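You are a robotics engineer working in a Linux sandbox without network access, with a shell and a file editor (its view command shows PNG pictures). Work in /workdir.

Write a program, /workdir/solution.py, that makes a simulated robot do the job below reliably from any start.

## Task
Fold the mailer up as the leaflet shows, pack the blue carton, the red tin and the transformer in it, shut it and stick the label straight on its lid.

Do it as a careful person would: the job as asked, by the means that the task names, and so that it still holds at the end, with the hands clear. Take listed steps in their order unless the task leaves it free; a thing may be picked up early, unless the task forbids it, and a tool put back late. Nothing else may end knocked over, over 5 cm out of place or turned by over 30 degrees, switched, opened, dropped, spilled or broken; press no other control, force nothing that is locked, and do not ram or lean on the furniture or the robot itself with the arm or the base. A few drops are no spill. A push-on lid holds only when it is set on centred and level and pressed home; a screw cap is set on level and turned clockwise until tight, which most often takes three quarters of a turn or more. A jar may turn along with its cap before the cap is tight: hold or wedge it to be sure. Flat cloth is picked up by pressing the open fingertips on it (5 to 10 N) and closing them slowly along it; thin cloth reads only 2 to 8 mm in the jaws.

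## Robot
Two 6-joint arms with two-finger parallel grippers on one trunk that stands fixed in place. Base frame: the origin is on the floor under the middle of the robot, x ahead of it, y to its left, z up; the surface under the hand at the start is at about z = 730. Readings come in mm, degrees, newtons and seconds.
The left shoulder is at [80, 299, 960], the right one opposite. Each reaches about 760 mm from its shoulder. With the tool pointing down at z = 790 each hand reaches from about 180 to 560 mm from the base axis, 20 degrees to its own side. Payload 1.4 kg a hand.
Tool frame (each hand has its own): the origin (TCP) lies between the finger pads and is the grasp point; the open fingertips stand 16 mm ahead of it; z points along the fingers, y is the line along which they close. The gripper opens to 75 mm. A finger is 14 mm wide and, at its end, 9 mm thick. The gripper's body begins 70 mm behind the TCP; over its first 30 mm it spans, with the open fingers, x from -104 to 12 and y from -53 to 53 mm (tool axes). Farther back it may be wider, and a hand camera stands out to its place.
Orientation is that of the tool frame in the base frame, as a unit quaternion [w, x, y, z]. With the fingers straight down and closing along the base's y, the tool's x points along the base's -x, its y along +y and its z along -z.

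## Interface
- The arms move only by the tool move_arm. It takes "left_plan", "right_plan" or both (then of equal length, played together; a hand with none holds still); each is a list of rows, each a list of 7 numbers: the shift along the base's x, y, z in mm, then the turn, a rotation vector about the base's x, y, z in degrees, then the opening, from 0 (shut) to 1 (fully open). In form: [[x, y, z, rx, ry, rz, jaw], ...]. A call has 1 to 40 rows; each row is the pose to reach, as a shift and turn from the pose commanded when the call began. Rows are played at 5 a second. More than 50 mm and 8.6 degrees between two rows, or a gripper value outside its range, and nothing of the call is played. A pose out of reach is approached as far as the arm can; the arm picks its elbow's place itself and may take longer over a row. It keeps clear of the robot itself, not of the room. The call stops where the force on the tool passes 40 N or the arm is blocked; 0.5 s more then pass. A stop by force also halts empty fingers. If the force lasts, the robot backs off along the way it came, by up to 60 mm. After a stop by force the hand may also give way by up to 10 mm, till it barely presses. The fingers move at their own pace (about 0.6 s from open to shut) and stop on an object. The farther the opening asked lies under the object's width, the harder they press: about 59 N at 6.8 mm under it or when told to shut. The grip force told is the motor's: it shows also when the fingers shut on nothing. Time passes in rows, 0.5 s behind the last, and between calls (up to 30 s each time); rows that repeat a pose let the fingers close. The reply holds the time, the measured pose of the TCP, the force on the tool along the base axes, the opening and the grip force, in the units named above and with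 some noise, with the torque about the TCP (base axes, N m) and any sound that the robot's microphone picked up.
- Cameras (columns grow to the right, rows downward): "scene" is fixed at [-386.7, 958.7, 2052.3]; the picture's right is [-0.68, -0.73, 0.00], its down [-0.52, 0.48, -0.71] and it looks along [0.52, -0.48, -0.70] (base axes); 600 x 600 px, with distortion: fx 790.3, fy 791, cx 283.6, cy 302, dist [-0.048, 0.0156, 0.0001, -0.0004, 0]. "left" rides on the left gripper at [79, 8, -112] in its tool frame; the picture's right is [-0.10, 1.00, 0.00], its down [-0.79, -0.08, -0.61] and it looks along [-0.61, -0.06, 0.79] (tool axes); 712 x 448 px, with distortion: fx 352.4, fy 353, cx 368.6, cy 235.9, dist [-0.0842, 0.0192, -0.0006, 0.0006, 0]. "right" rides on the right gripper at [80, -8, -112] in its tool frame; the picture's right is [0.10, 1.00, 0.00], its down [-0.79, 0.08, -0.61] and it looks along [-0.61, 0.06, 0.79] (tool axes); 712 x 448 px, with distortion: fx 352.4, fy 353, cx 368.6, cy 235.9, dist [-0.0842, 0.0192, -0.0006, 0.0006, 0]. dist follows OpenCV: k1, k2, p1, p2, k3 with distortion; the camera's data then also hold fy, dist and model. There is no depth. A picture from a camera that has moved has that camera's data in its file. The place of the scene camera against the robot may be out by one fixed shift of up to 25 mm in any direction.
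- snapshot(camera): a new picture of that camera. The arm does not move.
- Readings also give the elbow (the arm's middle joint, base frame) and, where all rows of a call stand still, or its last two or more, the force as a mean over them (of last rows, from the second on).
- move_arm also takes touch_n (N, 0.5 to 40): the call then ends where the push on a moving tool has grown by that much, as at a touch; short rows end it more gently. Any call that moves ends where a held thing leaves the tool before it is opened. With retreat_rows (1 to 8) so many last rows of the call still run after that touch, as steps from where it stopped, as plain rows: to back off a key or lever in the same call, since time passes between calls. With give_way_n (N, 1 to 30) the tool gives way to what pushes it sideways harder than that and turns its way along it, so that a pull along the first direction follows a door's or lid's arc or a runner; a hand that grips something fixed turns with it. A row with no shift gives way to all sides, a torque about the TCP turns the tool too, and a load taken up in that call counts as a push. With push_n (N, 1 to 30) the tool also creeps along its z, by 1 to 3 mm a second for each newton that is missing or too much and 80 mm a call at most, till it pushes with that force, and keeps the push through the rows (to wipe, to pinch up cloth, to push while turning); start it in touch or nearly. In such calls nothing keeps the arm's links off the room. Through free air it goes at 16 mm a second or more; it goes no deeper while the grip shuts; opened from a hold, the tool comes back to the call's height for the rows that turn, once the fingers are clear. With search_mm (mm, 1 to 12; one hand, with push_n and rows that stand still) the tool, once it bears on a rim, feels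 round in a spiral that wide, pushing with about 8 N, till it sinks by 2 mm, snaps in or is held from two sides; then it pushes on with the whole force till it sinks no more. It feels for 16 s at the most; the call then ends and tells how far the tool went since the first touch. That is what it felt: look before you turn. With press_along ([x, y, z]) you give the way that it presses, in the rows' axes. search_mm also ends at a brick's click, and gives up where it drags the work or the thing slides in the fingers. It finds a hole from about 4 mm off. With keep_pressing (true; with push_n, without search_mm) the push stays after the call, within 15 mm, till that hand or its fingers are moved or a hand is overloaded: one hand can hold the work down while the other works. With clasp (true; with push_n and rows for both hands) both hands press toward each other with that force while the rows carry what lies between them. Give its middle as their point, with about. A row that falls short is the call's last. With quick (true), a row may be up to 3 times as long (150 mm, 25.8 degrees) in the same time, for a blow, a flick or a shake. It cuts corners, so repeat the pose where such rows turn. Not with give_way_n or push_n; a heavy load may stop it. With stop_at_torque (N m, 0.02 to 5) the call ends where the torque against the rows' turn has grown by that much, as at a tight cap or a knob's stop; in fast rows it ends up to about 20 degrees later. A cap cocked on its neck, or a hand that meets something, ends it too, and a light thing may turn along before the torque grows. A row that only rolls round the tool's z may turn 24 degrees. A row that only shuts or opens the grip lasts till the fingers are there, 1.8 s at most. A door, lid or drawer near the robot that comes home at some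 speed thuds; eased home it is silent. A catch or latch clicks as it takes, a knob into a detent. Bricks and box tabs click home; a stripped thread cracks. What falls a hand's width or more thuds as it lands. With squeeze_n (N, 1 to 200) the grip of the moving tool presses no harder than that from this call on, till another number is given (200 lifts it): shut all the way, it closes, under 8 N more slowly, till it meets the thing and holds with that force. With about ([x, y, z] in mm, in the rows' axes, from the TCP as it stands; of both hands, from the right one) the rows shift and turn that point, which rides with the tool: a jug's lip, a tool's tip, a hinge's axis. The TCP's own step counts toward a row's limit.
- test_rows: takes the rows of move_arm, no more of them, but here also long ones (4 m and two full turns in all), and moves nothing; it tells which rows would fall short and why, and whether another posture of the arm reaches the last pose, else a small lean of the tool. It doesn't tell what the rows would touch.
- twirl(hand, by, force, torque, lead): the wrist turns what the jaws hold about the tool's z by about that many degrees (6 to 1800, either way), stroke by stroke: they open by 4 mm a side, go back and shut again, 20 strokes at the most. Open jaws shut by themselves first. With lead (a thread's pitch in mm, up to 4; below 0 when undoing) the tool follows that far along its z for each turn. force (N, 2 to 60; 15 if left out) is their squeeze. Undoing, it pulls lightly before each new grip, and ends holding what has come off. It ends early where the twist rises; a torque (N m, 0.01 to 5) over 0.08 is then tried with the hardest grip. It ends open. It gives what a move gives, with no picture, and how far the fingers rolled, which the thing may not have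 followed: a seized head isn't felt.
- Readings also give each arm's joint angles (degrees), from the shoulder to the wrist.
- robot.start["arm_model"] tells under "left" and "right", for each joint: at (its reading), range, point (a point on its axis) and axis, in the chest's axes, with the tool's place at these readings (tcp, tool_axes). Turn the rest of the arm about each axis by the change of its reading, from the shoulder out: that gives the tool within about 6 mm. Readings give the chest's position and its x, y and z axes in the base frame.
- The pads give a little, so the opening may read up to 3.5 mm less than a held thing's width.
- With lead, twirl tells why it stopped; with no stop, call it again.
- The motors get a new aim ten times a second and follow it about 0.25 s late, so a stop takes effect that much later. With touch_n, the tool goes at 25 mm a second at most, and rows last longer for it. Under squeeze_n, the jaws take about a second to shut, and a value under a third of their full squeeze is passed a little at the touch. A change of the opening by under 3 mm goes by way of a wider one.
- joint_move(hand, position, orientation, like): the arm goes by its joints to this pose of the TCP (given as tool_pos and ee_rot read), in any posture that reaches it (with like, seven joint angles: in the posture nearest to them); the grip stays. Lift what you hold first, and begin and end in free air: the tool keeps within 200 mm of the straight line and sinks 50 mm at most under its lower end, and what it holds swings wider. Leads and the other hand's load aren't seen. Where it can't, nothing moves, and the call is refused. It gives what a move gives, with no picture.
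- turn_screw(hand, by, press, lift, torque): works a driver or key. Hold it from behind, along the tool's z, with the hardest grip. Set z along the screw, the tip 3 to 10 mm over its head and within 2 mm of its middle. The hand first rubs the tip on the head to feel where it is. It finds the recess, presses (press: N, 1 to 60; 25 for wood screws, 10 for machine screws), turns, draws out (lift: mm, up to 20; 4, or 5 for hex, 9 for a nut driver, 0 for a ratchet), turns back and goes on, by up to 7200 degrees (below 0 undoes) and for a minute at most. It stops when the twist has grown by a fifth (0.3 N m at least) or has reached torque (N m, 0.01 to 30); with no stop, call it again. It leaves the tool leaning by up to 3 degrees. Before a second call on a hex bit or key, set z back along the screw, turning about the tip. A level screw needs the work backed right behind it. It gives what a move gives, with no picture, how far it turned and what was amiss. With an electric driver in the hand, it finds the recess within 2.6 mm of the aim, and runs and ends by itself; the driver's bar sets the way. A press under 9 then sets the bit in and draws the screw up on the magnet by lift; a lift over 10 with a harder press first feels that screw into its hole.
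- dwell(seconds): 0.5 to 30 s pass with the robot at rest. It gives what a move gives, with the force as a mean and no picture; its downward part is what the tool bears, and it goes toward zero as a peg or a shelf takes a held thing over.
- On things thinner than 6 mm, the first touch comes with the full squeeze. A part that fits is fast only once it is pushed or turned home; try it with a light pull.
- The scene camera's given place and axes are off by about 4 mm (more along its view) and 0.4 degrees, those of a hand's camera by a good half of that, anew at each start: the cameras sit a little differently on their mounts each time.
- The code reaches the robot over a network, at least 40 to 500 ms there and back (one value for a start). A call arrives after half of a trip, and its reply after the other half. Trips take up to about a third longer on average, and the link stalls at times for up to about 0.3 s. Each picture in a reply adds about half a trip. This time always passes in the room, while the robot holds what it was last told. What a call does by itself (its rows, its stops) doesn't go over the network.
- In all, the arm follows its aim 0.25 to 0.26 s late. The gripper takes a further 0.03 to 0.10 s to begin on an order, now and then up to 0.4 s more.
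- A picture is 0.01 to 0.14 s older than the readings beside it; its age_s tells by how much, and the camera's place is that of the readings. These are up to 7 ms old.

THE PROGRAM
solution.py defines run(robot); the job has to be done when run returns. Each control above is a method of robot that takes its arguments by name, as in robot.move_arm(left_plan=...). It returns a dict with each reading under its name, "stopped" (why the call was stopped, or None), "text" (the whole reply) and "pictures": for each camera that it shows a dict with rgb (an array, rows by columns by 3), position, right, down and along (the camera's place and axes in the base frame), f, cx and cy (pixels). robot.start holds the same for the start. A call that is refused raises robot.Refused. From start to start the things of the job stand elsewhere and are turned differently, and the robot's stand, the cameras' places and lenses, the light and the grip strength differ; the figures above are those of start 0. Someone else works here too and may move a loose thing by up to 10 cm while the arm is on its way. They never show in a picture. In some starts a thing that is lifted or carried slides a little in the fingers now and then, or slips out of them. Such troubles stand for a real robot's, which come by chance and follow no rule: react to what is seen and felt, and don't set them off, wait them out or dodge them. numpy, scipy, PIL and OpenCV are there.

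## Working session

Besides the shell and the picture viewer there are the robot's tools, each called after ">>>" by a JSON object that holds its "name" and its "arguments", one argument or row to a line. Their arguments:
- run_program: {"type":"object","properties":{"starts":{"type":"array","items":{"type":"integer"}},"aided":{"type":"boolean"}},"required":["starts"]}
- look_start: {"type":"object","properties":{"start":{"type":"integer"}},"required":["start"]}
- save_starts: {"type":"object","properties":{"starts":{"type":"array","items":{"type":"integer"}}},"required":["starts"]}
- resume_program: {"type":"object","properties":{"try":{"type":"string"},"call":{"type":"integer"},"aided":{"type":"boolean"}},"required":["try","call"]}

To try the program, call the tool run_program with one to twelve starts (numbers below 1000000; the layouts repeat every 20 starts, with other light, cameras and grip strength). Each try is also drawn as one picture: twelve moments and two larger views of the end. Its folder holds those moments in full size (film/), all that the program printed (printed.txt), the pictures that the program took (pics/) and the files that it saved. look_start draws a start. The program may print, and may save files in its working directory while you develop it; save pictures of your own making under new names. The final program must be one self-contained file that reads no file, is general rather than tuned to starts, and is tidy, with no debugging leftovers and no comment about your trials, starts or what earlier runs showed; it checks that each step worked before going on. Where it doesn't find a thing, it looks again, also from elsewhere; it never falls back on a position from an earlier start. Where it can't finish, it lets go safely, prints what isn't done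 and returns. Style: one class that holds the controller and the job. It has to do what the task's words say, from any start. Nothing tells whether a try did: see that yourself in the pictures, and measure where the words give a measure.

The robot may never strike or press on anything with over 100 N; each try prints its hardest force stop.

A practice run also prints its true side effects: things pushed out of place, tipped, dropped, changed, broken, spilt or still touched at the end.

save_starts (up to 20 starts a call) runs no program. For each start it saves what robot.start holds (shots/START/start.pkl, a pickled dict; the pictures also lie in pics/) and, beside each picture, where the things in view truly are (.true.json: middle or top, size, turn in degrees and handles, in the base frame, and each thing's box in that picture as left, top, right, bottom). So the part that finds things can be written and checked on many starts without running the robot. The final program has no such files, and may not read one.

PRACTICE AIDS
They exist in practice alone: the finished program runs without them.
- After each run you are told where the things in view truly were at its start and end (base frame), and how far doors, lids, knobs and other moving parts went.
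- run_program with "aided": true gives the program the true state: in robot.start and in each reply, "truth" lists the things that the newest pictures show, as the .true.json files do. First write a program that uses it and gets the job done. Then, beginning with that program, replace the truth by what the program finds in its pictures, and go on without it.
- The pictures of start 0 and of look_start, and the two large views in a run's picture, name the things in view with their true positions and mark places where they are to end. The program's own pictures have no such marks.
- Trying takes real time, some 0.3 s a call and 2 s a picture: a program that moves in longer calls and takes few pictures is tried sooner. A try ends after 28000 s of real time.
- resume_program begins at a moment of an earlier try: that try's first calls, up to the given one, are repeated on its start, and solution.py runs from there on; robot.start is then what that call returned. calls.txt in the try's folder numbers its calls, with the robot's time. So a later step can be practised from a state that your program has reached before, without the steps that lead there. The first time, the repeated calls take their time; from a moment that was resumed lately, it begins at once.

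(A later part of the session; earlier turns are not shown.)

```bash
cd /workdir; cat src/c_vision.py
```

```text
    # ---- cameras

    @staticmethod
    def white_balance(rgb):
        """The gains that give the green mat its usual colour."""
        ratios = np.log((rgb[:200] + 8.0) / (rgb[:200, :, 1:2] + 8.0)).reshape(-1, 3)
        mat = np.median(ratios[ratios[:, 0] < np.percentile(ratios[:, 0], 6) + 0.08], 0)
        return np.exp(np.clip([-0.21, 0, -0.11] - mat, -0.12, 0.12))

    def look(self, camera):
        """A view taken once the picture stands still, since the hand may come to rest later than its readings."""
        details = []
        for _ in range(6):
            picture = self.robot.snapshot(camera=camera)["pictures"][camera]
            green = np.log(picture["rgb"][:200, :, 1] + 8.0)
            details.append((cv2.GaussianBlur(green, (0, 0), 1.5) - cv2.GaussianBlur(green, (0, 0), 5)).ravel())
            if len(details) > 1 and np.corrcoef(details[-2:])[0, 1] > 0.9:
                break
            self.wait(0.5)
        return self.view(camera, picture)

    def view(self, camera, picture):
        """A picture with its lens, its corrected pose and its colour measures."""
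        rgb = (picture["rgb"] * self.balance[camera]).astype(np.float32)
        axes = np.array([picture["right"], picture["down"], picture["along"]]).T
        view = dict(
            camera=camera, rgb=rgb, dist=np.array(picture["dist"], float),
            focal=np.array([picture["f"], picture.get("fy", picture["f"])]),
            centre=np.array([picture["cx"], picture["cy"]]),
            pos=np.array(picture["position"], float), rot=Rotation.from_matrix(axes).as_matrix(),
            redness=np.log((rgb[..., 0] + 8) / (rgb[..., 1] + 8)),
            warmth=rgb[..., 0] - 0.5 * (rgb[..., 1] + rgb[..., 2]))
        view["card"] = (view["redness"] > 0.14).astype(np.float32) - (view["redness"] < -0.1)
        if camera in HANDS:
            view["q"] = self.joints(camera)
            pos, rot = self.chain(camera, view["q"])[:2]
            view["mount"] = rot.T @ (view["pos"] - pos), rot.T @ view["rot"]
            view["pos"], view["rot"] = self.camera_pose(view)
        return view

    def camera_pose(self, view, error=None):
        error = self.error[view["camera"]] if error is None else error
        pos, rot = self.true_pose(view["camera"], view["q"], error)
        offset, axes = view["mount"]
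        return pos + rot @ (offset + error[12:15]), rot @ self.turn(*error[15:18]) @ axes

    @staticmethod
    def project(view, points, pose=None):
        pos, rot = pose or (view["pos"], view["rot"])
        c = (np.asarray(points, float) - pos) @ rot
        x, y = (np.clip(c[..., i] / np.maximum(c[..., 2], 1e-3), -9, 9) for i in (0, 1))
        k1, k2, p1, p2, k3 = view["dist"]
        r2 = np.minimum(x * x + y * y, 3.0)
        gain = 1 + r2 * (k1 + r2 * (k2 + r2 * k3))
        u = x * gain + 2 * p1 * x * y + p2 * (r2 + 2 * x * x)
        v = y * gain + p1 * (r2 + 2 * y * y) + 2 * p2 * x * y
        return np.stack([u, v], -1) * view["focal"] + view["centre"]

    @staticmethod
    def sample(image, pixels):
        pixels = np.clip(pixels, -99, 9999).astype(np.float32)
        return cv2.remap(image, pixels[..., 0], pixels[..., 1], cv2.INTER_LINEAR)

    @staticmethod
    def hull_mask(view, shapes):
        """The pixels that the convex shapes around these sets of pixels cover."""
        mask = np.zeros(view["card"].shape, np.uint8)
        for pixels in shapes:
            cv2.fillConvexPoly(mask, cv2.convexHull(np.round(8 * pixels.reshape(-1, 2)).astype(np.int32)), 1, shift=3)
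        return mask

    def plan_view(self, view, image, xs, ys, z):
        """The picture as seen from above, on a grid in the level plane at height z."""
        x, y = np.meshgrid(xs, ys, indexing="ij")
        return self.sample(image, self.project(view, np.stack([x, y, np.full(x.shape, z)], -1)))

    def gaze(self, target, rot, distance):
        """The waypoint from which a hand's camera sees the target just beyond the fingertips."""
        return Waypoint(target - rot @ (np.array([79, 0, -112]) + distance * np.array([-0.42, 0, 0.91])), rot, WIDE)

    def peek(self, hand, target, distances, but=None):
        """A view of a target, from a place where the hand has room and nothing stands in between."""
        boxes, side = self.obstacles(but), SIDE[hand]

        def room_of(waypoint):
            ray = waypoint.pos + waypoint.rot @ [79, 0, -112] - target
            sight = np.c_[target + np.outer(np.linspace(50 / np.linalg.norm(ray), 1, 12), ray), np.full(12, 22)]
            room = self.room(hand, waypoint, boxes, 36)
            return min(room if room > 3 else room - 100, self.gap(sight, boxes))

        goals = (self.gaze(target, self.turn(z=side * yaw) @ self.tilt(pitch, 0, 0), distance)
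                 for pitch, distance, yaw in product((-8, -25, -42), distances, (0, -30, 30, -60, 60, -90)))
        self.travel(hand, self.best(goals, room_of, enough=8)[1], hold=1)
        return self.look(hand)

    # ---- seeing the mailer

    def outline_marks(self):
        """Points along each panel's outline on the flat blank: panel, place, and the directions along and out."""
        marks = []
        for index, panel in enumerate(PANELS.values()):
            outline = np.c_[panel.outline, np.zeros(len(panel.outline))]
            for a, b in zip(outline, np.roll(outline, -1, 0)):
                along, count = self.unit(b - a), int(np.linalg.norm(b - a) / 5)
                out = np.cross(along, [0, 0, 1])
                out *= np.sign(out @ (a - outline.mean(0)))
                marks += [(index, a + (k + 0.5) / count * (b - a), along, out) for k in range(count)]
        return [np.array(column) for column in zip(*marks)]

    def folded(self, panels, points, box, folds):
        """Where points of the flat blank, each on the panel of its index, are in the room."""
        rots, shifts = map(np.array, zip(*self.frames(folds).values()))
        return self.placed(np.einsum("nij,...nj->...ni", rots[panels], points) + shifts[panels], box)

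    def silhouette(self, view, box, folds, pose=None):
        shapes = []
        for (rot, shift), panel in zip(self.frames(folds).values(), PANELS.values()):
            corners = np.array([(*p, z) for z in (0, CARD) for p in panel.outline])
            corners = np.vstack([corners, (corners + np.roll(corners, 1, 0)) / 2])
            shapes.append(self.project(view, self.placed(corners @ rot.T + shift, box), pose))
        return self.hull_mask(view, shapes)

    def edges(self, view, box, folds, reach, pose=None):
        """Where card meets mat near the model's silhouette: panels, blank points, pixels and their normals."""
        panels, points, along, out = self.marks
        pixels, ahead, outside, upper = self.project(view, self.folded(
            panels, np.array([points, points + along, points + out, points + [0, 0, CARD]]), box, folds), pose)
        across = self.unit(ahead - pixels)[:, ::-1] * [1, -1]
        across *= np.sign(np.sum(across * (outside - pixels), 1))[:, None]
        top = np.sum(across * (upper - pixels), 1) > 0
        pixels, points = np.where(top[:, None], upper, pixels), points + np.outer(top, [0, 0, CARD])
        covered = self.sample(self.silhouette(view, box, folds, pose), pixels + np.multiply.outer([2.5, 8], across))
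        keep = ~covered.any(0) & np.all((pixels > 8) & (pixels < np.subtract(view["card"].shape[::-1], 8)), axis=1)
        keep[0] = True
        panels, points, pixels, across = panels[keep], points[keep], pixels[keep], across[keep]
        steps = np.arange(-reach - 6, reach + 6.01, 0.5)
        grid = pixels[:, None] + steps[None, :, None] * across[:, None]
        red, warm = (sum(self.sample(view[key], grid + k * across[:, None, ::-1] * [1, -1]) for k in (-1, 0, 1)) / 3
                     for key in ("redness", "warmth"))
        i = np.arange(12, len(steps) - 12)
        drop = warm[:, i - 2] - warm[:, i + 2]
        score = drop * ((red[:, i - 6] > 0.12) & (np.minimum(red[:, i + 8], red[:, i + 12]) < -0.08))
        rows, peak = np.arange(len(points)), np.clip(score.argmax(1), 1, len(i) - 2)
        before, best, after = (drop[rows, peak + k] for k in (-1, 0, 1))
        shift = steps[i][peak] + np.clip((before - after) / np.minimum(before - 2 * best + after, -1e-6), -2, 2) / 4
        good = score[rows, peak] > 5
        return panels[good], points[good], (pixels + shift[:, None] * across)[good], across[good]

    def misfit(self, view, edges, box, folds, pose=None):
        panels, points, found, across = edges
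        return np.sum((self.project(view, self.folded(panels, points, box, folds), pose) - found) * across, 1)

    def fit_mailer(self, views, box, loose):
        """The mailer's place and its loose folds that fit the views best, and the number of edge points that agree."""
        start = np.r_[box, [self.folds[name] for name in loose]]
        spread = np.r_[30, 30, 15, np.full(len(loose), 4.0)]
        x, agree = start, 0

        def folds_at(x):
            return {**self.folds, **dict(zip(loose, x[3:]))}

        for reach in (30, 20, 12, 7, 4):
            edges = [self.edges(view, x[:3], folds_at(x), reach) for view in views]
            fit = least_squares(lambda x: np.concatenate(
                [self.misfit(v, e, x[:3], folds_at(x)) for v, e in zip(views, edges)] + [(x - start) / spread]),
                x, loss="cauchy", f_scale=max(1.0, reach / 5), max_nfev=12)
            x, agree = fit.x, np.sum(np.abs(fit.fun[:-len(x)]) < 1.8)
            x[2:] -= 360 * np.round((x - start)[2:] / 360)
        return x[:3], folds_at(x), agree

    def likeness(self, view, box, folds):
        """How well the view shows card just inside the model's silhouette and mat just outside."""
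        mask, kernel = self.silhouette(view, box, folds), np.ones((17, 17), np.uint8)
        return np.sum(view["card"] * (2.0 * mask - cv2.erode(mask, kernel) - cv2.dilate(mask, kernel)))

    def lookout(self, hand):
        return self.at([-20, SIDE[hand] * 230, 170], self.tilt(0, SIDE[hand] * 22, SIDE[hand] * -90), WIDE)

    def locate(self, loose=()):
        """Looks at the mailer from beside it and updates its place and the folds named; returns the views."""
        for enough in (220, 220, 120):
            self.both(lambda h: self.via(h, self.lookout(h).rot, WIDE) + [self.lookout(h)], hold=1)
            self.resync()
            views = [self.look(h) for h in HANDS]
            rough = self.fit_mailer(views, self.box, loose)[0]
            box, folds, agree = self.fit_mailer(views, rough, loose)
            if agree >= enough:
                self.box, self.folds = box, folds
                return views
            around = [self.box + [x, y, 0] for x in range(-108, 109, 12) for y in range(-108, 109, 12)]
            self.box = max(around, key=lambda box: sum(self.likeness(v, box, self.folds) for v in views))
        raise self.Failed("the mailer is not seen in the shape that it should have")

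    def support(self, views, folds, rather_than):
        """From -1 to 1, how far the views speak for some fold angles and against others."""
        votes = pixels = 0
        for view in views:
            one, other = (self.silhouette(view, self.box, {**self.folds, **f}).astype(int) for f in (folds, rather_than))
            votes += np.sum(view["card"] * (one - other))
            pixels += np.sum(np.abs(view["card"] * (one - other)))
        return votes / (pixels + 100)

    # ---- seeing the goods and the label

    @staticmethod
    def colour(view, name):
        """From -1 to 1, how much each pixel looks like a colour."""
        if name not in view:
            red, green, blue = np.log(view["rgb"] + 8).transpose(2, 0, 1)
            grey = np.minimum(0.13 - np.abs(red - green - 0.03), 0.16 - np.abs(blue - green + 0.04))
            if name == "white":
                mat = np.median(green[view["card"] < 0]) if (view["card"] < 0).any() else 4.6
                grey = np.minimum(grey, green - mat - 0.25)
            margin = {"blue": np.minimum(blue - green - 0.12, blue - red - 0.24), "grey": 2 * grey, "white": 2 * grey,
                      "red": np.minimum(red - green - 0.42, red + blue - 2 * green - 0.24),
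                      "yellow": np.minimum(green - blue - 0.6, 3 * green - blue - 2 * red - 0.3)}[name]
            size = 9 if name in ("white", "red") else 5
            share = cv2.morphologyEx(np.clip(margin / 0.1, -1, 1), cv2.MORPH_CLOSE, np.ones((size, size), np.uint8))
            view[name] = cv2.GaussianBlur(share, (0, 0), 0.7) * (0.6 if name == "grey" else 1)
        return view[name]

    def spot(self, view, colour, z, near, reach):
        """The middle of the largest patch of a colour around a place, or None."""
        xs, ys = (np.arange(-reach, reach, 2.0) + middle for middle in near[:2])
        plan = (self.plan_view(view, self.colour(view, colour), xs, ys, z) > 0.3).astype(np.uint8)
        plan[xs > self.home[0] + 370] = 0
        plan[:, ys > self.home[1] + 410] = 0
        plan = cv2.morphologyEx(plan, cv2.MORPH_OPEN, np.ones((2, 2), np.uint8))
        _, labels, _, middles = cv2.connectedComponentsWithStats(cv2.morphologyEx(plan, cv2.MORPH_CLOSE, np.ones((15, 15), np.uint8)))
        areas = np.bincount(labels.ravel(), plan.ravel())
        if areas.max() < 35:
            return None
        j, i = middles[areas.argmax()]
        return np.array([xs[0] + 2 * i, ys[0] + 2 * j, z])

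    def see_bench(self, view):
        """Measures how far to the left of the flat mailer the bench's wooden edge overhangs the table."""
        xs, ys = np.arange(40, 200.0), np.arange(364, 415.0)
        wood = np.median(self.plan_view(view, view["redness"], self.home[0] + xs, self.home[1] + ys, BOARD_Z + 86), 0) > 0.15
        solid = np.convolve(wood, np.ones(12), "valid") == 12
        if solid.any():
            self.bench = ys[solid.argmax()]

    def attitude(self, pose):
        """The orientation in a thing's pose: x, y, z, yaw, and its tip about the room's x and y."""
        return self.turn(pose[4], pose[5]) @ self.turn(z=pose[3])

    def agreement(self, view, parts, pose):
        """The sum over a thing's drawn pixels of how well their colours agree with the view, and their weight."""
        rot = self.attitude(pose)
        solids = [(part, part.corners @ rot.T + pose[:3]) for part in parts]
        solids.sort(key=lambda solid: (solid[0].layer, -np.linalg.norm(solid[1].mean(0) - view["pos"])))
        shapes = [self.project(view, corners) for _, corners in solids]
        low, high = (np.clip(end, 0, view["card"].shape[::-1]).astype(int) for end in (
            np.vstack(shapes).min(0) - 1, np.vstack(shapes).max(0) + 2))
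        if min(high - low) < 3:
            return 0.0, 0.0
        drawn, weight = np.zeros((2, *(high - low)[::-1]), np.float32)
        for (part, _), pixels in zip(solids, shapes):
            fine = np.zeros(3 * np.array(drawn.shape), np.float32)
            cv2.fillConvexPoly(fine, cv2.convexHull(np.round(24 * (pixels - low) + 8).astype(np.int32)), 1, shift=3)
            cover = cv2.resize(fine, drawn.shape[::-1], interpolation=cv2.INTER_AREA)
            drawn += cover * (self.colour(view, part.colour)[low[1]:high[1], low[0]:high[0]] - drawn)
            weight += cover * ((0.6 if part.colour == "grey" else 1) - weight)
        return drawn.sum(), weight.sum()

    def fit_thing(self, views, parts, pose, spread, yaws=(0,)):
        """The pose near a given one in which a thing's drawing agrees best with the views, and how well, up to 1."""
        random, spread = np.random.default_rng(0), np.array(spread, float)
        weight = np.array([0, 0, 1, 0, 1, 1]) / (spread + 1e-6)

        def cost(trial):
            return 4 * np.sum(((trial - pose) * weight) ** 2) - sum(self.agreement(v, parts, trial)[0] for v in views)

        def refine(mean, spread, rounds, count):
            for _ in range(rounds):
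                best = np.array(sorted(mean + spread * random.standard_normal((count, 6)), key=cost)[:count // 5])
                mean, spread = best.mean(0), 0.6 * spread + 0.4 * np.sqrt(np.mean((best - mean) ** 2, 0))
            return mean

        rough = min((refine(pose + [0, 0, 0, yaw, 0, 0], spread, 5, 25) for yaw in yaws), key=cost)
        found = refine(rough, 0.6 * spread, 16, 40)
        score, weight_of_pixels = np.transpose([self.agreement(v, parts, found) for v in views])
        return found, np.min(score / (weight_of_pixels + 100))

    # ---- calibration, with the flat blank as the target

    def spot_blank(self, views):
        """A rough place of the flat blank: the best match of its shape, card inside, mat around."""
        cell = 4.0
        xs, ys = np.arange(0, 950, cell), np.arange(-350, 600, cell)
        evidence = sum(np.clip(self.plan_view(v, v["redness"], xs, ys, BOARD_Z + CARD) / 0.2, -1, 1) for v in views)
        best = (-np.inf, None)
        for yaw in range(-30, 31, 3):
            shape, kernel = np.zeros((130, 140), np.uint8), np.ones((11, 11), np.uint8)
            for panel in PANELS.values():
                corners = np.array(panel.outline) @ self.turn(z=yaw)[:2, :2].T / cell + [45, 70]
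                cv2.fillPoly(shape, [np.round(corners[:, ::-1]).astype(np.int32)], 1)
            rim, ring = shape - cv2.erode(shape, kernel), cv2.dilate(shape, kernel) - shape
            score = cv2.matchTemplate(evidence, (rim / rim.sum() - ring / ring.sum()).astype(np.float32), cv2.TM_CCORR)
            i, j = np.unravel_index(score.argmax(), score.shape)
            best = max(best, (score[i, j], (xs[i + 45], ys[j + 70], float(yaw))))
        return np.array(best[1])

    def match_blank(self, view):
        """Adds the blank's edges to a view whose pose is only roughly known; tells whether enough of them agree."""
        pos, rot = view["pos"], view["rot"]
        for reach in (30, 20, 12, 6, 3):
            edges = self.edges(view, self.box, {}, reach, (pos, rot))
            if len(edges[0]) < 40:
                return False
            pull = np.repeat([1, 3], 3) * (0.01 if reach < 10 else 0.1)
            fit = least_squares(
                lambda x: np.r_[self.misfit(view, edges, self.box, {}, (pos + x[:3], self.turn(*x[3:]) @ rot)), x * pull],
                np.zeros(6), loss="cauchy", f_scale=max(0.5, reach / 5))
            pos, rot = pos + fit.x[:3], self.turn(*fit.x[3:]) @ rot
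        close = np.abs(fit.fun[:-6]) < 1.2
        view["edges"] = [part[close] for part in edges]
        return close.sum() >= 50 and close.mean() > 0.7

    def fingertips_seen(self, views):
        """The two open fingertips in a hand's pictures, where they stand still against card and mat."""
        colour = np.mean([np.linalg.norm(v["rgb"] - v["rgb"].mean(2, keepdims=True), axis=2)
                          + 0.3 * v["rgb"].mean(2) for v in views], 0).astype(np.float32)
        found = []
        for near in self.project(views[0], FINGERTIPS, views[0]["mount"]):
            u, v = np.meshgrid(near[0] + np.arange(-28, 28, 0.25), near[1] + np.arange(-22, 40, 0.25))
            patch = self.sample(colour, np.stack([u, v], -1))
            finger, beyond = np.percentile(patch[-40:], 15), np.median(patch[:24])
            _, labels, stats, _ = cv2.connectedComponentsWithStats((patch < (finger + beyond) / 2).astype(np.uint8))
            if len(stats) < 2 or beyond < 1.5 * finger:
                return None
            mask = labels == 1 + stats[1:, cv2.CC_STAT_AREA].argmax()
            end = mask & (v < v[mask].min() + 4)
            found.append([u[end].mean(), v[end].mean()])
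        return np.array(found)

    def fit_arms(self, views):
        """Fits both arms' errors and the blank's place to the matched views; returns each view's misfit."""
        spread = np.repeat([0.4, 3, 8, 0.3, 1.5, 0.25, 3], 3)
        prior = np.r_[spread, spread, 100, 100, 30]
        centre = np.r_[np.zeros(42), self.box]
        own = {h: [v for v in views if v["camera"] == h] for h in HANDS}
        tips = {h: self.fingertips_seen(own[h]) if len(own[h]) > 3 else None for h in HANDS}

        def errors(x):
            return {"left": x[:21], "right": x[21:42]}

        def of_views(x):
            for view in views:
                _, points, found, across = view["edges"]
                pixels = self.project(view, self.placed(points, x[42:]), self.camera_pose(view, errors(x)[view["camera"]]))
                yield np.sum((pixels - found) * across, 1) / np.sqrt(len(points))

        def of_tips(x):
            for hand, error in errors(x).items():
                if tips[hand] is not None:
                    offset, axes = own[hand][0]["mount"]
                    mount = offset + error[12:15], self.turn(*error[15:18]) @ axes
                    yield 0.7 * (self.project(own[hand][0], FINGERTIPS, mount) - tips[hand]).ravel()

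        fit = least_squares(lambda x: np.concatenate([*of_views(x), *of_tips(x), 0.25 * (x - centre) / prior]),
                            np.r_[self.error["left"], self.error["right"], self.box], x_scale=prior, max_nfev=12)
        self.error, self.box = errors(fit.x), fit.x[42:]
        self.goal = dict.fromkeys(HANDS)
        return np.array([np.linalg.norm(r) for r in of_views(fit.x)])

    def study_blank(self, hand, views):
        """Adds views of the blank from many postures of one arm."""
        side = SIDE[hand]
        for yaw, pitch, roll, ahead, distance in (
                (0, 10, 0, 10, 320), (-40, 5, 0, 20, 290), (-80, -5, 0, 20, 260), (-90, -22, 0, 10, 300), (-90, -45, 10, 20, 290),
                (-50, -30, -20, 60, 240),
                (0, -20, -25, 90, 240), (35, 0, -30, 30, 260), (0, 15, 10, 0, 230), (-30, 0, 25, 20, 250),
                (0, -30, 0, 130, 230)):
            rot = self.turn(z=side * yaw) @ self.tilt(pitch, -side * roll, 0)
            goals = (self.gaze(self.placed([ahead - back, side * (20 + back), 0]), rot, distance) for back in range(0, 81, 20))
            goal = next((g for g in goals if self.posture(hand, g.pos, g.rot)[1] > 3), None)
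            if goal:
                self.go(hand, [goal], hold=1)
                view = self.look(hand)
                if self.match_blank(view):
                    views.append(view)
                    if sum(v["camera"] == hand for v in views) in (1, 3):
                        self.fit_arms(views)
        self.go(hand, [self.parked(hand)])

    def calibrate(self):
        """Finds the blank, and from views of it how the arms' readings differ from their true poses."""
        first = [self.view(camera, picture) for camera, picture in self.robot.start["pictures"].items()]
        self.both(lambda hand: [self.parked(hand)])
        for _ in range(3):
            self.box, views = self.spot_blank(first), []
            for hand in HANDS:
                self.study_blank(hand, views)
            if all(sum(v["camera"] == h for v in views) >= 5 for h in HANDS) and self.fit_arms(views).max() < 3:
                self.home = self.box.copy()
                return
            self.error = {h: np.zeros(21) for h in HANDS}
            self.both(lambda hand: [self.gaze(np.array([400.0, 50 + SIDE[hand] * 150, BOARD_Z]), DOWN, 380)], hold=1)
            first = [self.look(camera) for camera in ("scene", *HANDS)]
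            self.both(lambda hand: [self.parked(hand)])
        raise self.Failed("the flat mailer was not found")
```

```bash
cd /workdir; cat dev/x_all.py dev/x_wing.py dev/w1.py dev/mk.sh; ls dev; ls runs | tail -30
```

```text
def main(robot):
    Dev(robot).work()
class Pre(Dev):
    def fold_wings(s):
        h='right' if int(s.home[1])%3 else 'left'; top=(84,84,55)[int(s.home[0])%3]
        post=s.tilt(0,47,-90) if h=='left' else s.tilt(0,-50,90)
        def pinch(angle,jaw=0.,back=0.):
            p=s.on(h+' wing',{**s.folds,h+' wing':angle},(187.5,SIDE[h]*118,CARD/2))
            return s.moved(s.at(p,s.turn(z=SIDE[h]*angle)@post,jaw),back=back)
        s.go(h,[pinch(0,45,70),pinch(0,45)],hold=1); s.go(h,[pinch(0,22.5),pinch(0)],hold=3)
        s.go(h,[pinch(a) for a in np.linspace(15,top,6)],hold=8)
        e=.6*top-4
        s.go(h,[pinch(top-14),pinch(e+9),pinch(e+2,11),pinch(e,22.5),pinch(e,22.5,50)])
        s.locate(('lid',)); log('  prebent',h,top)
        super().fold_wings()
def main(robot):
    Pre(robot).work()
import re,glob,sys
for f in sorted(glob.glob('/workdir/runs/1[01][0-9]_*/log.txt')):
    if int(f.split('/')[3][:3])<int(sys.argv[1]): continue
    L=open(f).read(); 
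    if '== step 7' not in L or 'prebent' in L: continue
    pre,L=L.split('== step 7'); L=L.split('== step 8')[0]; st={'wL':0,'wR':0,'lid':0}; out=[]
    m=re.findall(r'M\((\d+),(\d+),\d+\) y(\S+)',pre)[-1]; M=list(map(float,m)); loc=re.findall(r'located .* err (\[.*?\])',pre)[-1]
    rows=[l for l in L.split('\n') if 'fold_wings' in l and ' e(' in l]
    for l in rows:
        for k in st:
            v=re.search(r' %s=(\S+)'%k,l)
            if v: st[k]=float(v[1])
        v=re.search(r'M\((\d+),(\d+),\d+\) y(\S+)',l); d=[float(a)-b for a,b in zip(v.groups(),M)] if v else (d if out else [0,0,0])
        out.append('%.0f/%.0f(%.0f,%.0f,%.0f)'%(st['wL'],st['wR'],*d))
    print(f.split('/')[3].replace('_start','_'),re.sub(r'\s+',' ',loc),*out[3:])
#!/bin/bash
# mk.sh [experiment files]: builds solution.py from src/ (+ dev wrapper when files are given)
cd /workdir; cat src/[a-e]_*.py > dev/packer.py
if [ $# -gt 0 ]; then cat dev/packer.py dev/wrap.py "$@" > solution.py; else cp dev/packer.py solution.py; fi; python3 -m py_compile solution.py
__pycache__
base.py
build.sh
cal2.py
core.py
devkit.py
devkit_last.py
devkit_old.py
dry.py
e1.py
e10.py
e109.py
e11.py
e110.py
e111.py
e12.py
e13.py
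e14.py
e15.py
e16.py
e17.py
e18.py
e19.py
e2.py
e20.py
e21.py
e22.py
e23.py
e24.py
e25.py
e26.py
e3.py
e4.py
e5.py
e6.py
e7.py
e8.py
e9.py
ed.py
g1.py
g2.py
g3.py
g4.py
g5.py
geo.py
kin.py
l1.py
l2.py
last.sh
mj
mk.sh
mont.py
o1.py
off.py
offl.py
p1.py
p10.py
p11.py
p12.py
p13.py
p14.py
p15.py
p16.py
p17.py
p18.py
p2.py
p20.py
p21.py
p22.py
p23.py
p3.py
p4.py
p5.py
p6.py
p7.py
p8.py
p9.py
packer.py
packer_109.py
pics.sh
plan.py
q27.py
q28.py
q29.py
q39.py
res.sh
src_092
src_097
src_102
src_104
src_106
src_107
src_108
src_109
src_110
t1.py
t2.py
t3.py
t4.py
t5.py
tri.py
truthy.py
vis.py
vm.py
w1.py
wrap.py
x_1.py
x_all.py
x_cal.py
x_data.py
x_fold.py
x_lid.py
x_multi.py
x_res.py
x_wing.py
108_start40
108_start41
108_start42
108_start43
108_start44
108_start45
108_start46
108_start47
108_start48
108_start49
108_start50
108_start51
109_start26
109_start28
109_start36
109_start40
109_start42
109_start51
110_start52
110_start53
110_start54
110_start55
110_start56
110_start57
110_start58
110_start59
110_start60
110_start61
110_start62
110_start68
```

```bash
cd /workdir; cat dev/wrap.py; python3 dev/w1.py 104
```

```text
# ======== development wrapper
import pickle, os, sys, time, traceback
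np.set_printoptions(precision=1, suppress=True, linewidth=170)
SHORT = {'front wall':'F','back wall':'B','lid':'lid','tuck flap':'flap','left lid wing':'wL','right lid wing':'wR',
 'left front ear':'eFL','right front ear':'eFR','left back ear':'eBL','right back ear':'eBR',
 'left outer wall':'oL','left wall top':'tL','left inner wall':'iL','right outer wall':'oR','right wall top':'tR','right inner wall':'iR'}
SHORT = {'mailer '+k:v for k,v in SHORT.items()}
class Count:
    def __init__(s, r): s.r = r; s.n = 0; s.start = r.start; s.Refused = r.Refused; s.T={}; s.now={}; s.note(r.start)
    def note(s,r):
        s.now={t['name']:t for t in r.get('truth',[])}; s.T.update(s.now)
    def __getattr__(s, k):
        f = getattr(s.r, k)
        def g(**kw):
            s.n += 1
            r = f(**kw); s.note(r)
            if k != 'snapshot':
                extra = [l for l in r['text'].split('\n') if l and not l.startswith(('clock', 'left_', 'right_', 'chest', 'left joints', 'right joints', 'stops so far')) and 'stops so far' not in l]
                if extra: log('   ! #%d' % s.n, ' | '.join(extra).replace('hand out of reach, approached as far as the arm can','SHORT').replace('; the commanded pose is now the measured one','')[:220])
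            return r
        return g
LOG=[None]
def log(*a):
    if LOG[0] is None: LOG[0]=open('log.txt','w')
    print(*a,file=LOG[0],flush=True)
def caller():
    f=sys._getframe(2)
    while f.f_code.co_name in('go','both','reach','move','settle','<lambda>','wait','look','<listcomp>','travel','peek'): f=f.f_back
    return '%s:%d'%(f.f_code.co_name,f.f_lineno-f.f_code.co_firstlineno)
class Dev(Packer):
    def __init__(s,robot,path=None):
        c=Count(robot)
        if path: c.start={**c.start,'pictures':{h:{'rgb':np.ones((9,9,3))+np.arange(9)[:,None,None]} for h in HANDS}}
        super().__init__(c); s.seen={}; s.offs=np.zeros(3); s.lastm=None; s.k=0
        if path:
            s.__dict__.update(pickle.load(open(path,'rb'))); s.robot.n=s.ncalls; s.robot.T={**s.T,**s.robot.T}
            s.goal={h:g and Waypoint(*g) for h,g in s.goal.items()}
    def save(s):
        s.wait(.5); s.ncalls=s.robot.n; s.T=s.robot.T; s.clock=s.state['clock']
        D={k:v for k,v in s.__dict__.items() if k not in('robot','state','marks')}; D['goal']={h:g and tuple(g) for h,g in s.goal.items()}
        pickle.dump(D,open('step%d.pkl'%s.k,'wb'))
    def true_box(s):
        m=s.robot.T.get('mailer'); return np.array([*m['centre'][:2],m['yaw']+90.])+s.offs if m else None
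    def status(s,tag,hands=()):
        T=s.robot.now; t='#%d %s'%(s.robot.n,tag)
        if 'mailer' in T:
            m=(*np.array(T['mailer']['centre']).astype(int).tolist(),T['mailer']['yaw']+90,T['mailer']['tilt'])
            if m!=s.lastm: t+=' M(%d,%d,%d) y%g t%g'%m
            s.lastm=m
        for k,v in SHORT.items():
            if k in T and abs(T[k]['now']-s.seen.get(v,0))>=.9: s.seen[v]=T[k]['now']; t+=' %s=%.3g'%(v,T[k]['now'])
        for k in (*GOODS,'label'):
            if k in T:
                c=(*np.array(T[k]['centre']).astype(int).tolist(),T[k]['yaw'],T[k]['tilt'])
                if k in s.seen and np.abs(np.subtract(c,s.seen[k])).max()>1: t+=' %s(%d,%d,%d y%d t%d)'%(k[:4],*c)
                s.seen[k]=c
        for h in hands:
            g=s.goal[h]; p,R=s.pose(h); e=(g.pos+16*g.rot[:,2]-p-16*R[:,2])@s.turn(z=s.box[2]) if g else np.zeros(3)
            t+=' %s e(%.0f,%.0f,%.0f) F(%.0f,%.0f,%.0f) w%.1f'%(h[0],*e,*s.state[h+'_wrist_force'],s.width(h))
        log(t)
    def move(s,paths,**o):
        c=caller()
        try: super().move(paths,**o)
        finally:
            if c[:5]!='study': s.status(c,paths)
    def wait(s,seconds):
        c=caller(); super().wait(seconds)
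        if seconds>.5: s.status(c)
    def look(s,cam):
        c=caller(); n=s.robot.n; v=super().look(cam)
        if s.robot.n>n+3: log('  unsteady',c,(s.robot.n-n+1)//2)
        if c[:5]!='study' or getattr(s,'keep_all',0):
            D={k:x for k,x in v.items() if k not in('redness','warmth','card','blue','red','yellow','grey','white')}; D['rgb']=np.clip(v['rgb'],0,255).astype(np.uint8)
            D.update(truth=s.robot.now,T=dict(s.robot.T),box=s.box,folds=dict(s.folds),offs=s.offs,caller=c,home=s.home)
            os.makedirs('views',exist_ok=True); pickle.dump(D,open('views/%03d_%s.pkl'%(s.robot.n,cam),'wb'))
            s.status('look '+cam)
        return v
    def fit_arms(s,views):
        r=super().fit_arms(views)
        if len(views)>12: log('  fit',len(views),r,s.error['left'][18:],s.error['right'][18:])
        return r
    def calibrate(s):
        super().calibrate(); t=s.true_box()
        if t is not None: s.offs=s.box-t; log('  calibrated',s.box,'offs',s.offs)
    def fit_mailer(s,views,box,loose):
        b,f,n=super().fit_mailer(views,box,loose); t=s.true_box()
        log('  located',b,'err',None if t is None else b-t,'n',n,' '.join('%s %.0f'%(k,f[k]) for k in loose))
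        return b,f,n
    def support(s,views,folds,rather_than):
        v=super().support(views,folds,rather_than); log('  support %.2f against'%v,rather_than); return v
    def fit_thing(s,views,parts,pose,*a,**k):
        x,q=super().fit_thing(views,parts,pose,*a,**k); name=next((n for n,g in GOODS.items() if g.parts is parts),'label'); t=s.robot.T.get(name)
        log('  fit',name[:4],s.local(x[:3]),x[3:],'q %.2f'%q,*(('err',x[:3]-t['centre']-[*s.offs[:2],0],'%.0f'%((x[3]-t['yaw']+45)%90-45)) if t else ()))
        return x,q
    def see_bench(s,v): super().see_bench(v); log('  bench',s.bench,'abs %.0f'%(s.bench+s.home[1]-s.offs[1]))
    def best(s,ch,f,enough=4.):
        ch=list(ch); r,c=Packer.best(ch,f,enough); who=sys._getframe(1).f_code.co_name; i=[x is c for x in ch].index(True)
        if who=='pick': log('  grasp h%d p%d%s r%.0f #%d'%((np.degrees(np.arctan2(c[0][1,0],c[0][0,0]))+s.goods[sys._getframe(1).f_locals['name']][3]+180)%360-180,c[1],' roll'*(c[4]>1),r,i))
        elif r<enough or who=='travel' and i>0: log('  %s #%d r%.0f'%(who,i,r))
        return r,c
    def work(s,last=99):
        steps=s.steps()
        while s.k<min(last,len(steps)):
            log('== step',s.k,steps[s.k][0],'call',s.robot.n,'clock %.0f'%s.state['clock'],'real %.0f'%(time.time()-T0))
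            steps[s.k][1](); s.k+=1; s.save()
        if s.k==len(steps): s.both(lambda h:[s.parked(h)]); log('DONE clock',s.state['clock'])
T0=time.time()
def run(robot):
    try: main(robot)
    except Exception as e:
        log('FAILED',repr(e),' < '.join('%s:%d'%(f.name,f.lineno) for f in traceback.extract_tb(e.__traceback__)[::-1][:6]))
        if not isinstance(e,Packer.Failed): log(traceback.format_exc()[-600:])
        for c in('scene',*HANDS): robot.snapshot(camera=c)
    log('real %.0f s'%(time.time()-T0))
104_20 [-0.8 -2. -0.1] 44/45(3,2,1) 53/45(3,2,1) 127/102(0,3,3) 159/155(1,6,2) 92/88(1,5,2)
104_21 [ 0. -0.5 -0.4] 44/43(0,0,-1) 50/46(0,0,-1) 117/115(0,0,-1) 156/159(-1,0,0) 89/92(0,0,0)
104_23 [ 1.1 -1.9 0.1] 44/44(2,1,0) 55/50(2,1,0) 124/109(0,2,2) 161/154(2,9,1) 92/88(3,8,1)
104_26 [-0.2 -0.4 -0.2] 44/43(4,1,-1) 58/54(4,0,-1) 113/114(4,1,-1) 159/160(2,1,0) 89/92(3,1,0)
104_28 [ 0.6 -0.7 -0.3] 43/44(5,0,0) 55/50(5,0,0) 118/111(4,1,1) 158/160(3,1,0) 90/91(3,1,0)
104_29 [-0.1 -1.1 0.7] 44/43(1,3,1) 52/43(1,3,1) 127/109(-1,4,2) 161/153(2,9,2) 92/87(5,8,1)
104_32 [ 0.4 -2.1 -0.2] 43/44(0,0,1) 46/44(0,0,1) 127/110(0,0,1) 158/159(0,1,1) 89/89(0,1,1)
104_33 [ 0. -2.1 -0. ] 43/44(3,2,0) 56/44(3,2,0) 124/105(1,3,1) 158/156(1,4,1) 90/88(1,4,1)
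104_35 [-0. 0. -0.6] 44/44(4,1,0) 51/47(4,1,0) 122/108(2,2,1) 162/151(5,13,0) 93/86(5,11,-1)
104_36 [ 0.7 -0.7 0.1] 44/44(1,1,1) 49/47(1,1,1) 125/112(-1,1,2) 158/161(0,3,0) 90/90(-1,4,-1)
104_39 [-0. -1.6 0.6] 43/44(0,-1,2) 48/44(0,-1,2) 128/110(-1,-1,3) 161/158(-1,1,2) 91/91(-1,1,2)
106_20 [-0.8 -2.8 -0.1] 44/44(3,0,1) 52/44(3,0,1) 126/106(1,1,2) 158/154(2,2,2) 90/88(2,2,2)
106_21 [ 0.1 -0.1 -0.1] 44/43(2,2,-2) 52/47(2,2,-2) 117/119(2,2,-2) 159/160(0,1,-1) 89/90(-1,1,-1)
106_23 [-0.5 -1. 0.1] 44/44(2,1,0) 52/46(2,1,0) 124/109(0,2,2) 158/159(-1,3,1) 90/90(0,3,1)
106_25 [-0.2 -1.7 0.1] 44/44(0,1,0) 48/44(0,1,0) 125/107(-1,1,1) 158/157(0,2,1) 89/88(0,2,1)
106_28 [ 0.2 -0. 0.3] 43/44(4,0,1) 53/52(4,0,1) 115/112(3,1,1) 156/163(2,1,0) 89/91(2,1,0)
106_29 [ 0.1 -0.7 0.5] 44/43(2,2,-1) 53/45(2,2,-1) 120/112(1,3,0) 158/158(1,3,0) 90/90(2,3,0)
106_33 [-0.3 -1.5 0.3] 43/44(1,0,1) 51/46(1,0,1) 125/109(-1,1,2) 158/157(-1,2,2) 90/89(-1,2,2)
106_35 [-0.4 -1.3 0.6] 44/44(0,0,1) 50/46(0,0,1) 124/110(-2,1,2) 158/158(-2,2,1) 90/90(-1,2,1)
106_37 [-0.6 -1.4 0.8] 45/43(4,1,-1) 51/43(4,1,-1) 120/109(4,2,0) 156/156(4,1,0) 90/89(4,1,0)
106_39 [ 0.1 -1.8 0.6] 44/44(3,2,0) 56/44(3,2,0) 121/112(2,2,1) 158/158(2,2,1) 90/89(3,2,1)
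107_20 [-0.4 -2.6 -0.2] 44/44(2,0,1) 50/44(2,0,1) 124/108(0,1,2) 159/156(2,4,3) 91/89(2,4,3)
107_21 [ 0.2 -0.4 0.5] 44/43(1,0,1) 48/46(1,0,1) 123/113(0,1,2) 157/159(0,1,2) 89/90(1,1,2)
107_23 [ 1.1 -1.8 0.2] 44/44(3,1,1) 54/47(3,1,1) 121/107(2,1,2) 161/162(1,3,1) 91/91(0,4,-1)
107_24 [-0.4 -1.8 0.3] 43/44(1,2,1) 49/44(1,2,1) 124/105(0,2,2) 159/154(1,4,2) 90/88(2,4,2)
107_26 [ 0.2 -1.4 0.2] 44/43(1,0,1) 51/48(1,0,1) 123/112(-1,1,2) 159/159(-1,2,1) 90/90(-1,2,1)
107_27 [ 0.2 -1. -0.2] 44/43(2,1,0) 54/50(2,1,0) 119/113(1,1,0) 156/159(1,2,0) 89/90(1,2,0)
107_29 [-0.1 -0.2 0.7] 44/43(2,0,0) 50/46(2,0,0) 120/116(0,1,1) 159/159(2,2,1) 91/90(2,3,1)
107_33 [-0.3 -1.6 0.7] 43/44(1,1,1) 53/46(1,1,1) 125/107(-1,2,2) 159/154(1,5,3) 91/87(2,4,3)
107_36 [ 0.5 -1.4 0.4] 44/43(0,0,0) 49/48(0,0,0) 120/114(-1,0,1) 157/158(-2,1,0) 90/91(-2,2,0)
107_37 [-0.8 -0.2 0.4] 44/44(3,3,-1) 50/46(3,3,-1) 118/109(3,3,-1) 157/156(3,2,0) 89/88(3,3,0)
107_39 [ 0.4 -2.7 -0.1] 43/45(2,2,1) 50/45(2,2,1) 122/104(1,1,1) 160/153(3,4,2) 91/87(3,4,2)
110_52 [ 0.1 -1.9 -0.3] 43/44(2,2,0) 51/44(2,2,0) 126/107(0,3,1) 159/158(0,3,1) 90/90(0,3,1)
110_53 [ 0.3 -1.1 0.6] 43/44(2,1,1) 51/45(2,1,1) 123/109(0,2,2) 160/159(2,6,2) 91/88(2,6,2)
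110_54 [ 0.7 -0.6 0.1] 44/43(6,0,-1) 55/51(6,0,-1) 97/124(13,-6,-5) 120/166(11,-17,-3) 68/95(8,-16,-1)
110_55 [-0.1 -0.3 0.3] 43/43(6,0,1) 58/51(6,0,1) 96/122(11,-7,-3) 118/165(10,-16,-3) 66/95(9,-13,-1)
110_56 [ 0.3 -1.7 0.6] 43/44(0,2,0) 52/44(0,2,0) 126/112(-1,3,1) 161/159(-1,4,1) 92/91(-1,4,1)
110_57 [-0.7 -1.4 0.2] 44/44(5,1,1) 53/44(5,1,1) 123/107(3,2,2) 158/156(5,4,2) 89/88(5,4,2)
110_58 [-0.4 -0. -0.7] 44/43(0,1,0) 50/46(0,1,0) 123/114(-2,2,1) 157/159(-2,3,0) 89/90(-1,3,0)
110_59 [ 0.6 -1.1 1.2] 44/44(0,1,1) 51/44(0,1,1) 124/104(-1,2,2) 159/154(0,5,3) 91/88(0,5,3)
110_60 [-0.1 -1.9 0.1] 44/44(2,2,1) 53/44(2,2,1) 126/108(0,2,2) 160/158(3,6,2) 91/89(3,6,2)
110_61 [-0.1 -0.1 0.3] 44/44(1,1,0) 52/46(1,1,0) 126/111(-1,2,2) 159/158(-1,4,1) 91/90(-1,4,1)
110_62 [-0.6 -0.8 0.9] 44/44(2,1,1) 51/47(2,1,1) 125/110(1,2,2) 158/157(0,3,1) 90/89(1,3,1)
110_68 [ 0.6 -0.3 0.2] 44/44(3,1,0) 51/50(3,1,0) 119/114(2,1,0) 158/160(1,1,0) 90/91(1,1,0)
```

```bash
cd /workdir; for s in 54 55 53; do echo "#### $s"; sed -n '/== step 7/,/== step 8/p' runs/110_start$s/log.txt | grep -v "look l\|look r" | sed -E 's/ (blue|red |tran)\([^)]*\)//g' | cut -c1-330; done
```

```text
#### 54
== step 7 the lid's wings call 341 clock 730 real 965
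#342 fold_wings:22 l e(-1,-3,-2) F(1,1,0) w45.2 r e(2,-1,-1) F(2,0,1) w45.0
#343 fold_wings:23 M(392,99,742) y3 t0 lid=4.8 wL=0.4 wR=-0.4 l e(-0,-3,-2) F(-1,-1,1) w1.6 r e(2,-1,-1) F(-0,-0,3) w1.8
#344 fold_wings:30 M(393,100,743) y3 t0 wL=84.3 wR=82.3 l e(1,-1,1) F(1,0,2) w1.6 r e(1,-0,0) F(-1,-2,-1) w1.8
#345 fold_wings:31 M(394,99,742) y2 t0 wL=44.5 wR=43.3 l e(-2,-0,-0) F(3,-1,0) w22.7 r e(-2,-1,1) F(3,2,-1) w22.9
#346 fold_wings:32 lid=-0.6 wL=54.7 wR=50.6 l e(4,-0,0) F(2,2,1) w41.8 r e(1,0,-1) F(-4,-2,0) w41.8
#347 fold_wings:33 M(401,93,743) y-2 t0 lid=4.5 wL=96.7 wR=124 l e(-4,3,-2) F(3,4,0) w41.7 r e(4,-5,-3) F(-4,-4,1) w41.8
#348 fold_wings:34 M(399,82,742) y0 t0 lid=5.6 flap=-3.6 wL=120 wR=166 l e(-5,-6,-2) F(-2,12,5) w17.2 r e(-0,5,-3) F(-5,-12,5) w16.7
#349 fold_wings:36 wR=167
#350 fold_wings:37 M(396,83,742) y2 t0 lid=1.2 flap=1.3 wL=68.3 wR=95.3 l e(-0,0,1) F(-3,-1,-1) w69.5 r e(-0,1,1) F(3,0,-0) w69.7
#351 locate:3 l e(-0,1,0) F(3,0,0) w74.8 r e(0,0,1) F(3,0,0) w74.9
  located [391.4  81.8   1.4] err [ 0.2  0.9 -0.8] n 379 lid -0 flap 0
  located [391.4  81.8   1.4] err [ 0.2  0.9 -0.8] n 378 lid -0 flap 0
  support 0.68 against {'left wing': 45}
  support 0.81 against {'right wing': 45}
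== step 8 the tuck flap call 358 clock 765 real 1013
#### 55
== step 7 the lid's wings call 411 clock 754 real 1017
#412 fold_wings:22 l e(0,-1,-0) F(-1,-0,1) w44.8 r e(-2,-0,-2) F(-0,-1,1) w44.8
#413 fold_wings:23 M(365,66,742) y2 t0 lid=5 wR=0.2 l e(2,-1,0) F(-2,-0,0) w1.8 r e(2,0,-0) F(-2,0,-1) w1.8
#414 fold_wings:30 M(366,67,743) y2 t1 wL=82.4 wR=82.9 l e(3,-1,3) F(-2,2,-2) w1.8 r e(2,-1,2) F(-0,-2,0) w1.8
#415 fold_wings:31 M(367,67,742) y2 t0 wL=43.1 wR=43.4 l e(-3,-1,-1) F(-0,0,-3) w22.8 r e(-3,-2,-1) F(1,2,-1) w23.0
#416 fold_wings:32 M(367,67,743) y2 t1 wL=58.4 wR=50.6 l e(4,0,1) F(2,2,1) w41.9 r e(3,0,-0) F(-2,-3,2) w42.0
#417 fold_wings:33 M(372,60,743) y-2 t0 lid=3.6 wL=95.7 wR=122 l e(-2,1,-2) F(1,4,3) w42.0 r e(3,-3,-2) F(1,-1,1) w42.0
#418 fold_wings:34 M(371,51,742) y-2 t0 lid=5.2 flap=-2.4 wL=118 wR=165 l e(-4,-7,-3) F(-2,13,8) w17.2 r e(-2,5,-2) F(-3,-12,5) w16.6
#419 fold_wings:36 wR=167
#420 fold_wings:37 M(370,54,742) y0 t0 lid=1.4 flap=1.3 wL=66.1 wR=94.6 l e(-1,-1,-1) F(-3,-0,1) w69.7 r e(2,2,2) F(2,-1,-1) w69.8
#421 locate:3 l e(1,-2,-1) F(3,0,1) w74.8 r e(2,-0,0) F(3,0,-0) w74.4
  located [364.6  55.1  -0.3] err [ 0.5  1.2 -0.7] n 387 lid 1 flap 0
  located [364.6  55.1  -0.3] err [ 0.5  1.1 -0.7] n 390 lid 1 flap 0
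  support 0.47 against {'left wing': 45}
  support 0.73 against {'right wing': 45}
== step 8 the tuck flap call 428 clock 785 real 1070
#### 53
== step 7 the lid's wings call 360 clock 669 real 947
#361 fold_wings:22 l e(2,-2,1) F(0,-0,1) w45.1 r e(2,1,-1) F(2,1,-0) w44.5
#362 fold_wings:23 M(375,107,743) y4 t0 lid=3.1 wL=0 wR=-0.1 l e(3,-1,2) F(-2,-1,0) w2.0 r e(2,1,-1) F(0,-1,1) w1.5
#363 fold_wings:30 M(375,108,743) y4 t0 wL=82.1 wR=83.8 l e(4,-2,2) F(-1,-0,-1) w2.0 r e(2,-1,0) F(-1,-3,0) w1.5
#364 fold_wings:31 M(375,108,742) y4 t0 wL=42.9 wR=43.9 l e(-1,-2,1) F(1,-0,-1) w22.8 r e(-2,-0,-1) F(2,2,-0) w23.2
#365 fold_wings:32 lid=1.4 wL=51.4 wR=45.3 l e(1,-2,1) F(4,0,-0) w41.8 r e(-0,-0,-1) F(0,-0,2) w42.2
#366 fold_wings:33 M(373,109,742) y5 t0 wL=123 wR=109 l e(2,3,-1) F(0,2,-1) w41.8 r e(1,-4,-4) F(-2,-5,1) w41.9
#367 fold_wings:34 M(375,113,742) y5 t0 lid=4.1 flap=1.3 wL=160 wR=159 l e(3,0,-1) F(-3,1,-0) w16.6 r e(-2,-1,-2) F(4,-2,2) w13.0
#368 fold_wings:36 wR=156
#369 fold_wings:37 wL=90.7 wR=88.4 l e(1,-0,-1) F(-2,-1,-0) w69.5 r e(-0,0,3) F(0,1,-2) w70.1
#370 locate:3 l e(0,1,-0) F(-0,0,0) w74.4 r e(-0,-0,1) F(2,-0,0) w75.1
  located [365.4 112.8   4.4] err [ 0.2  0.4 -0.4] n 370 lid 1 flap 0
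  located [365.4 112.7   4.4] err [ 0.2  0.4 -0.4] n 371 lid 1 flap 0
  support 0.70 against {'left wing': 45}
  support 0.78 against {'right wing': 45}
== step 8 the tuck flap call 377 clock 700 real 995
```

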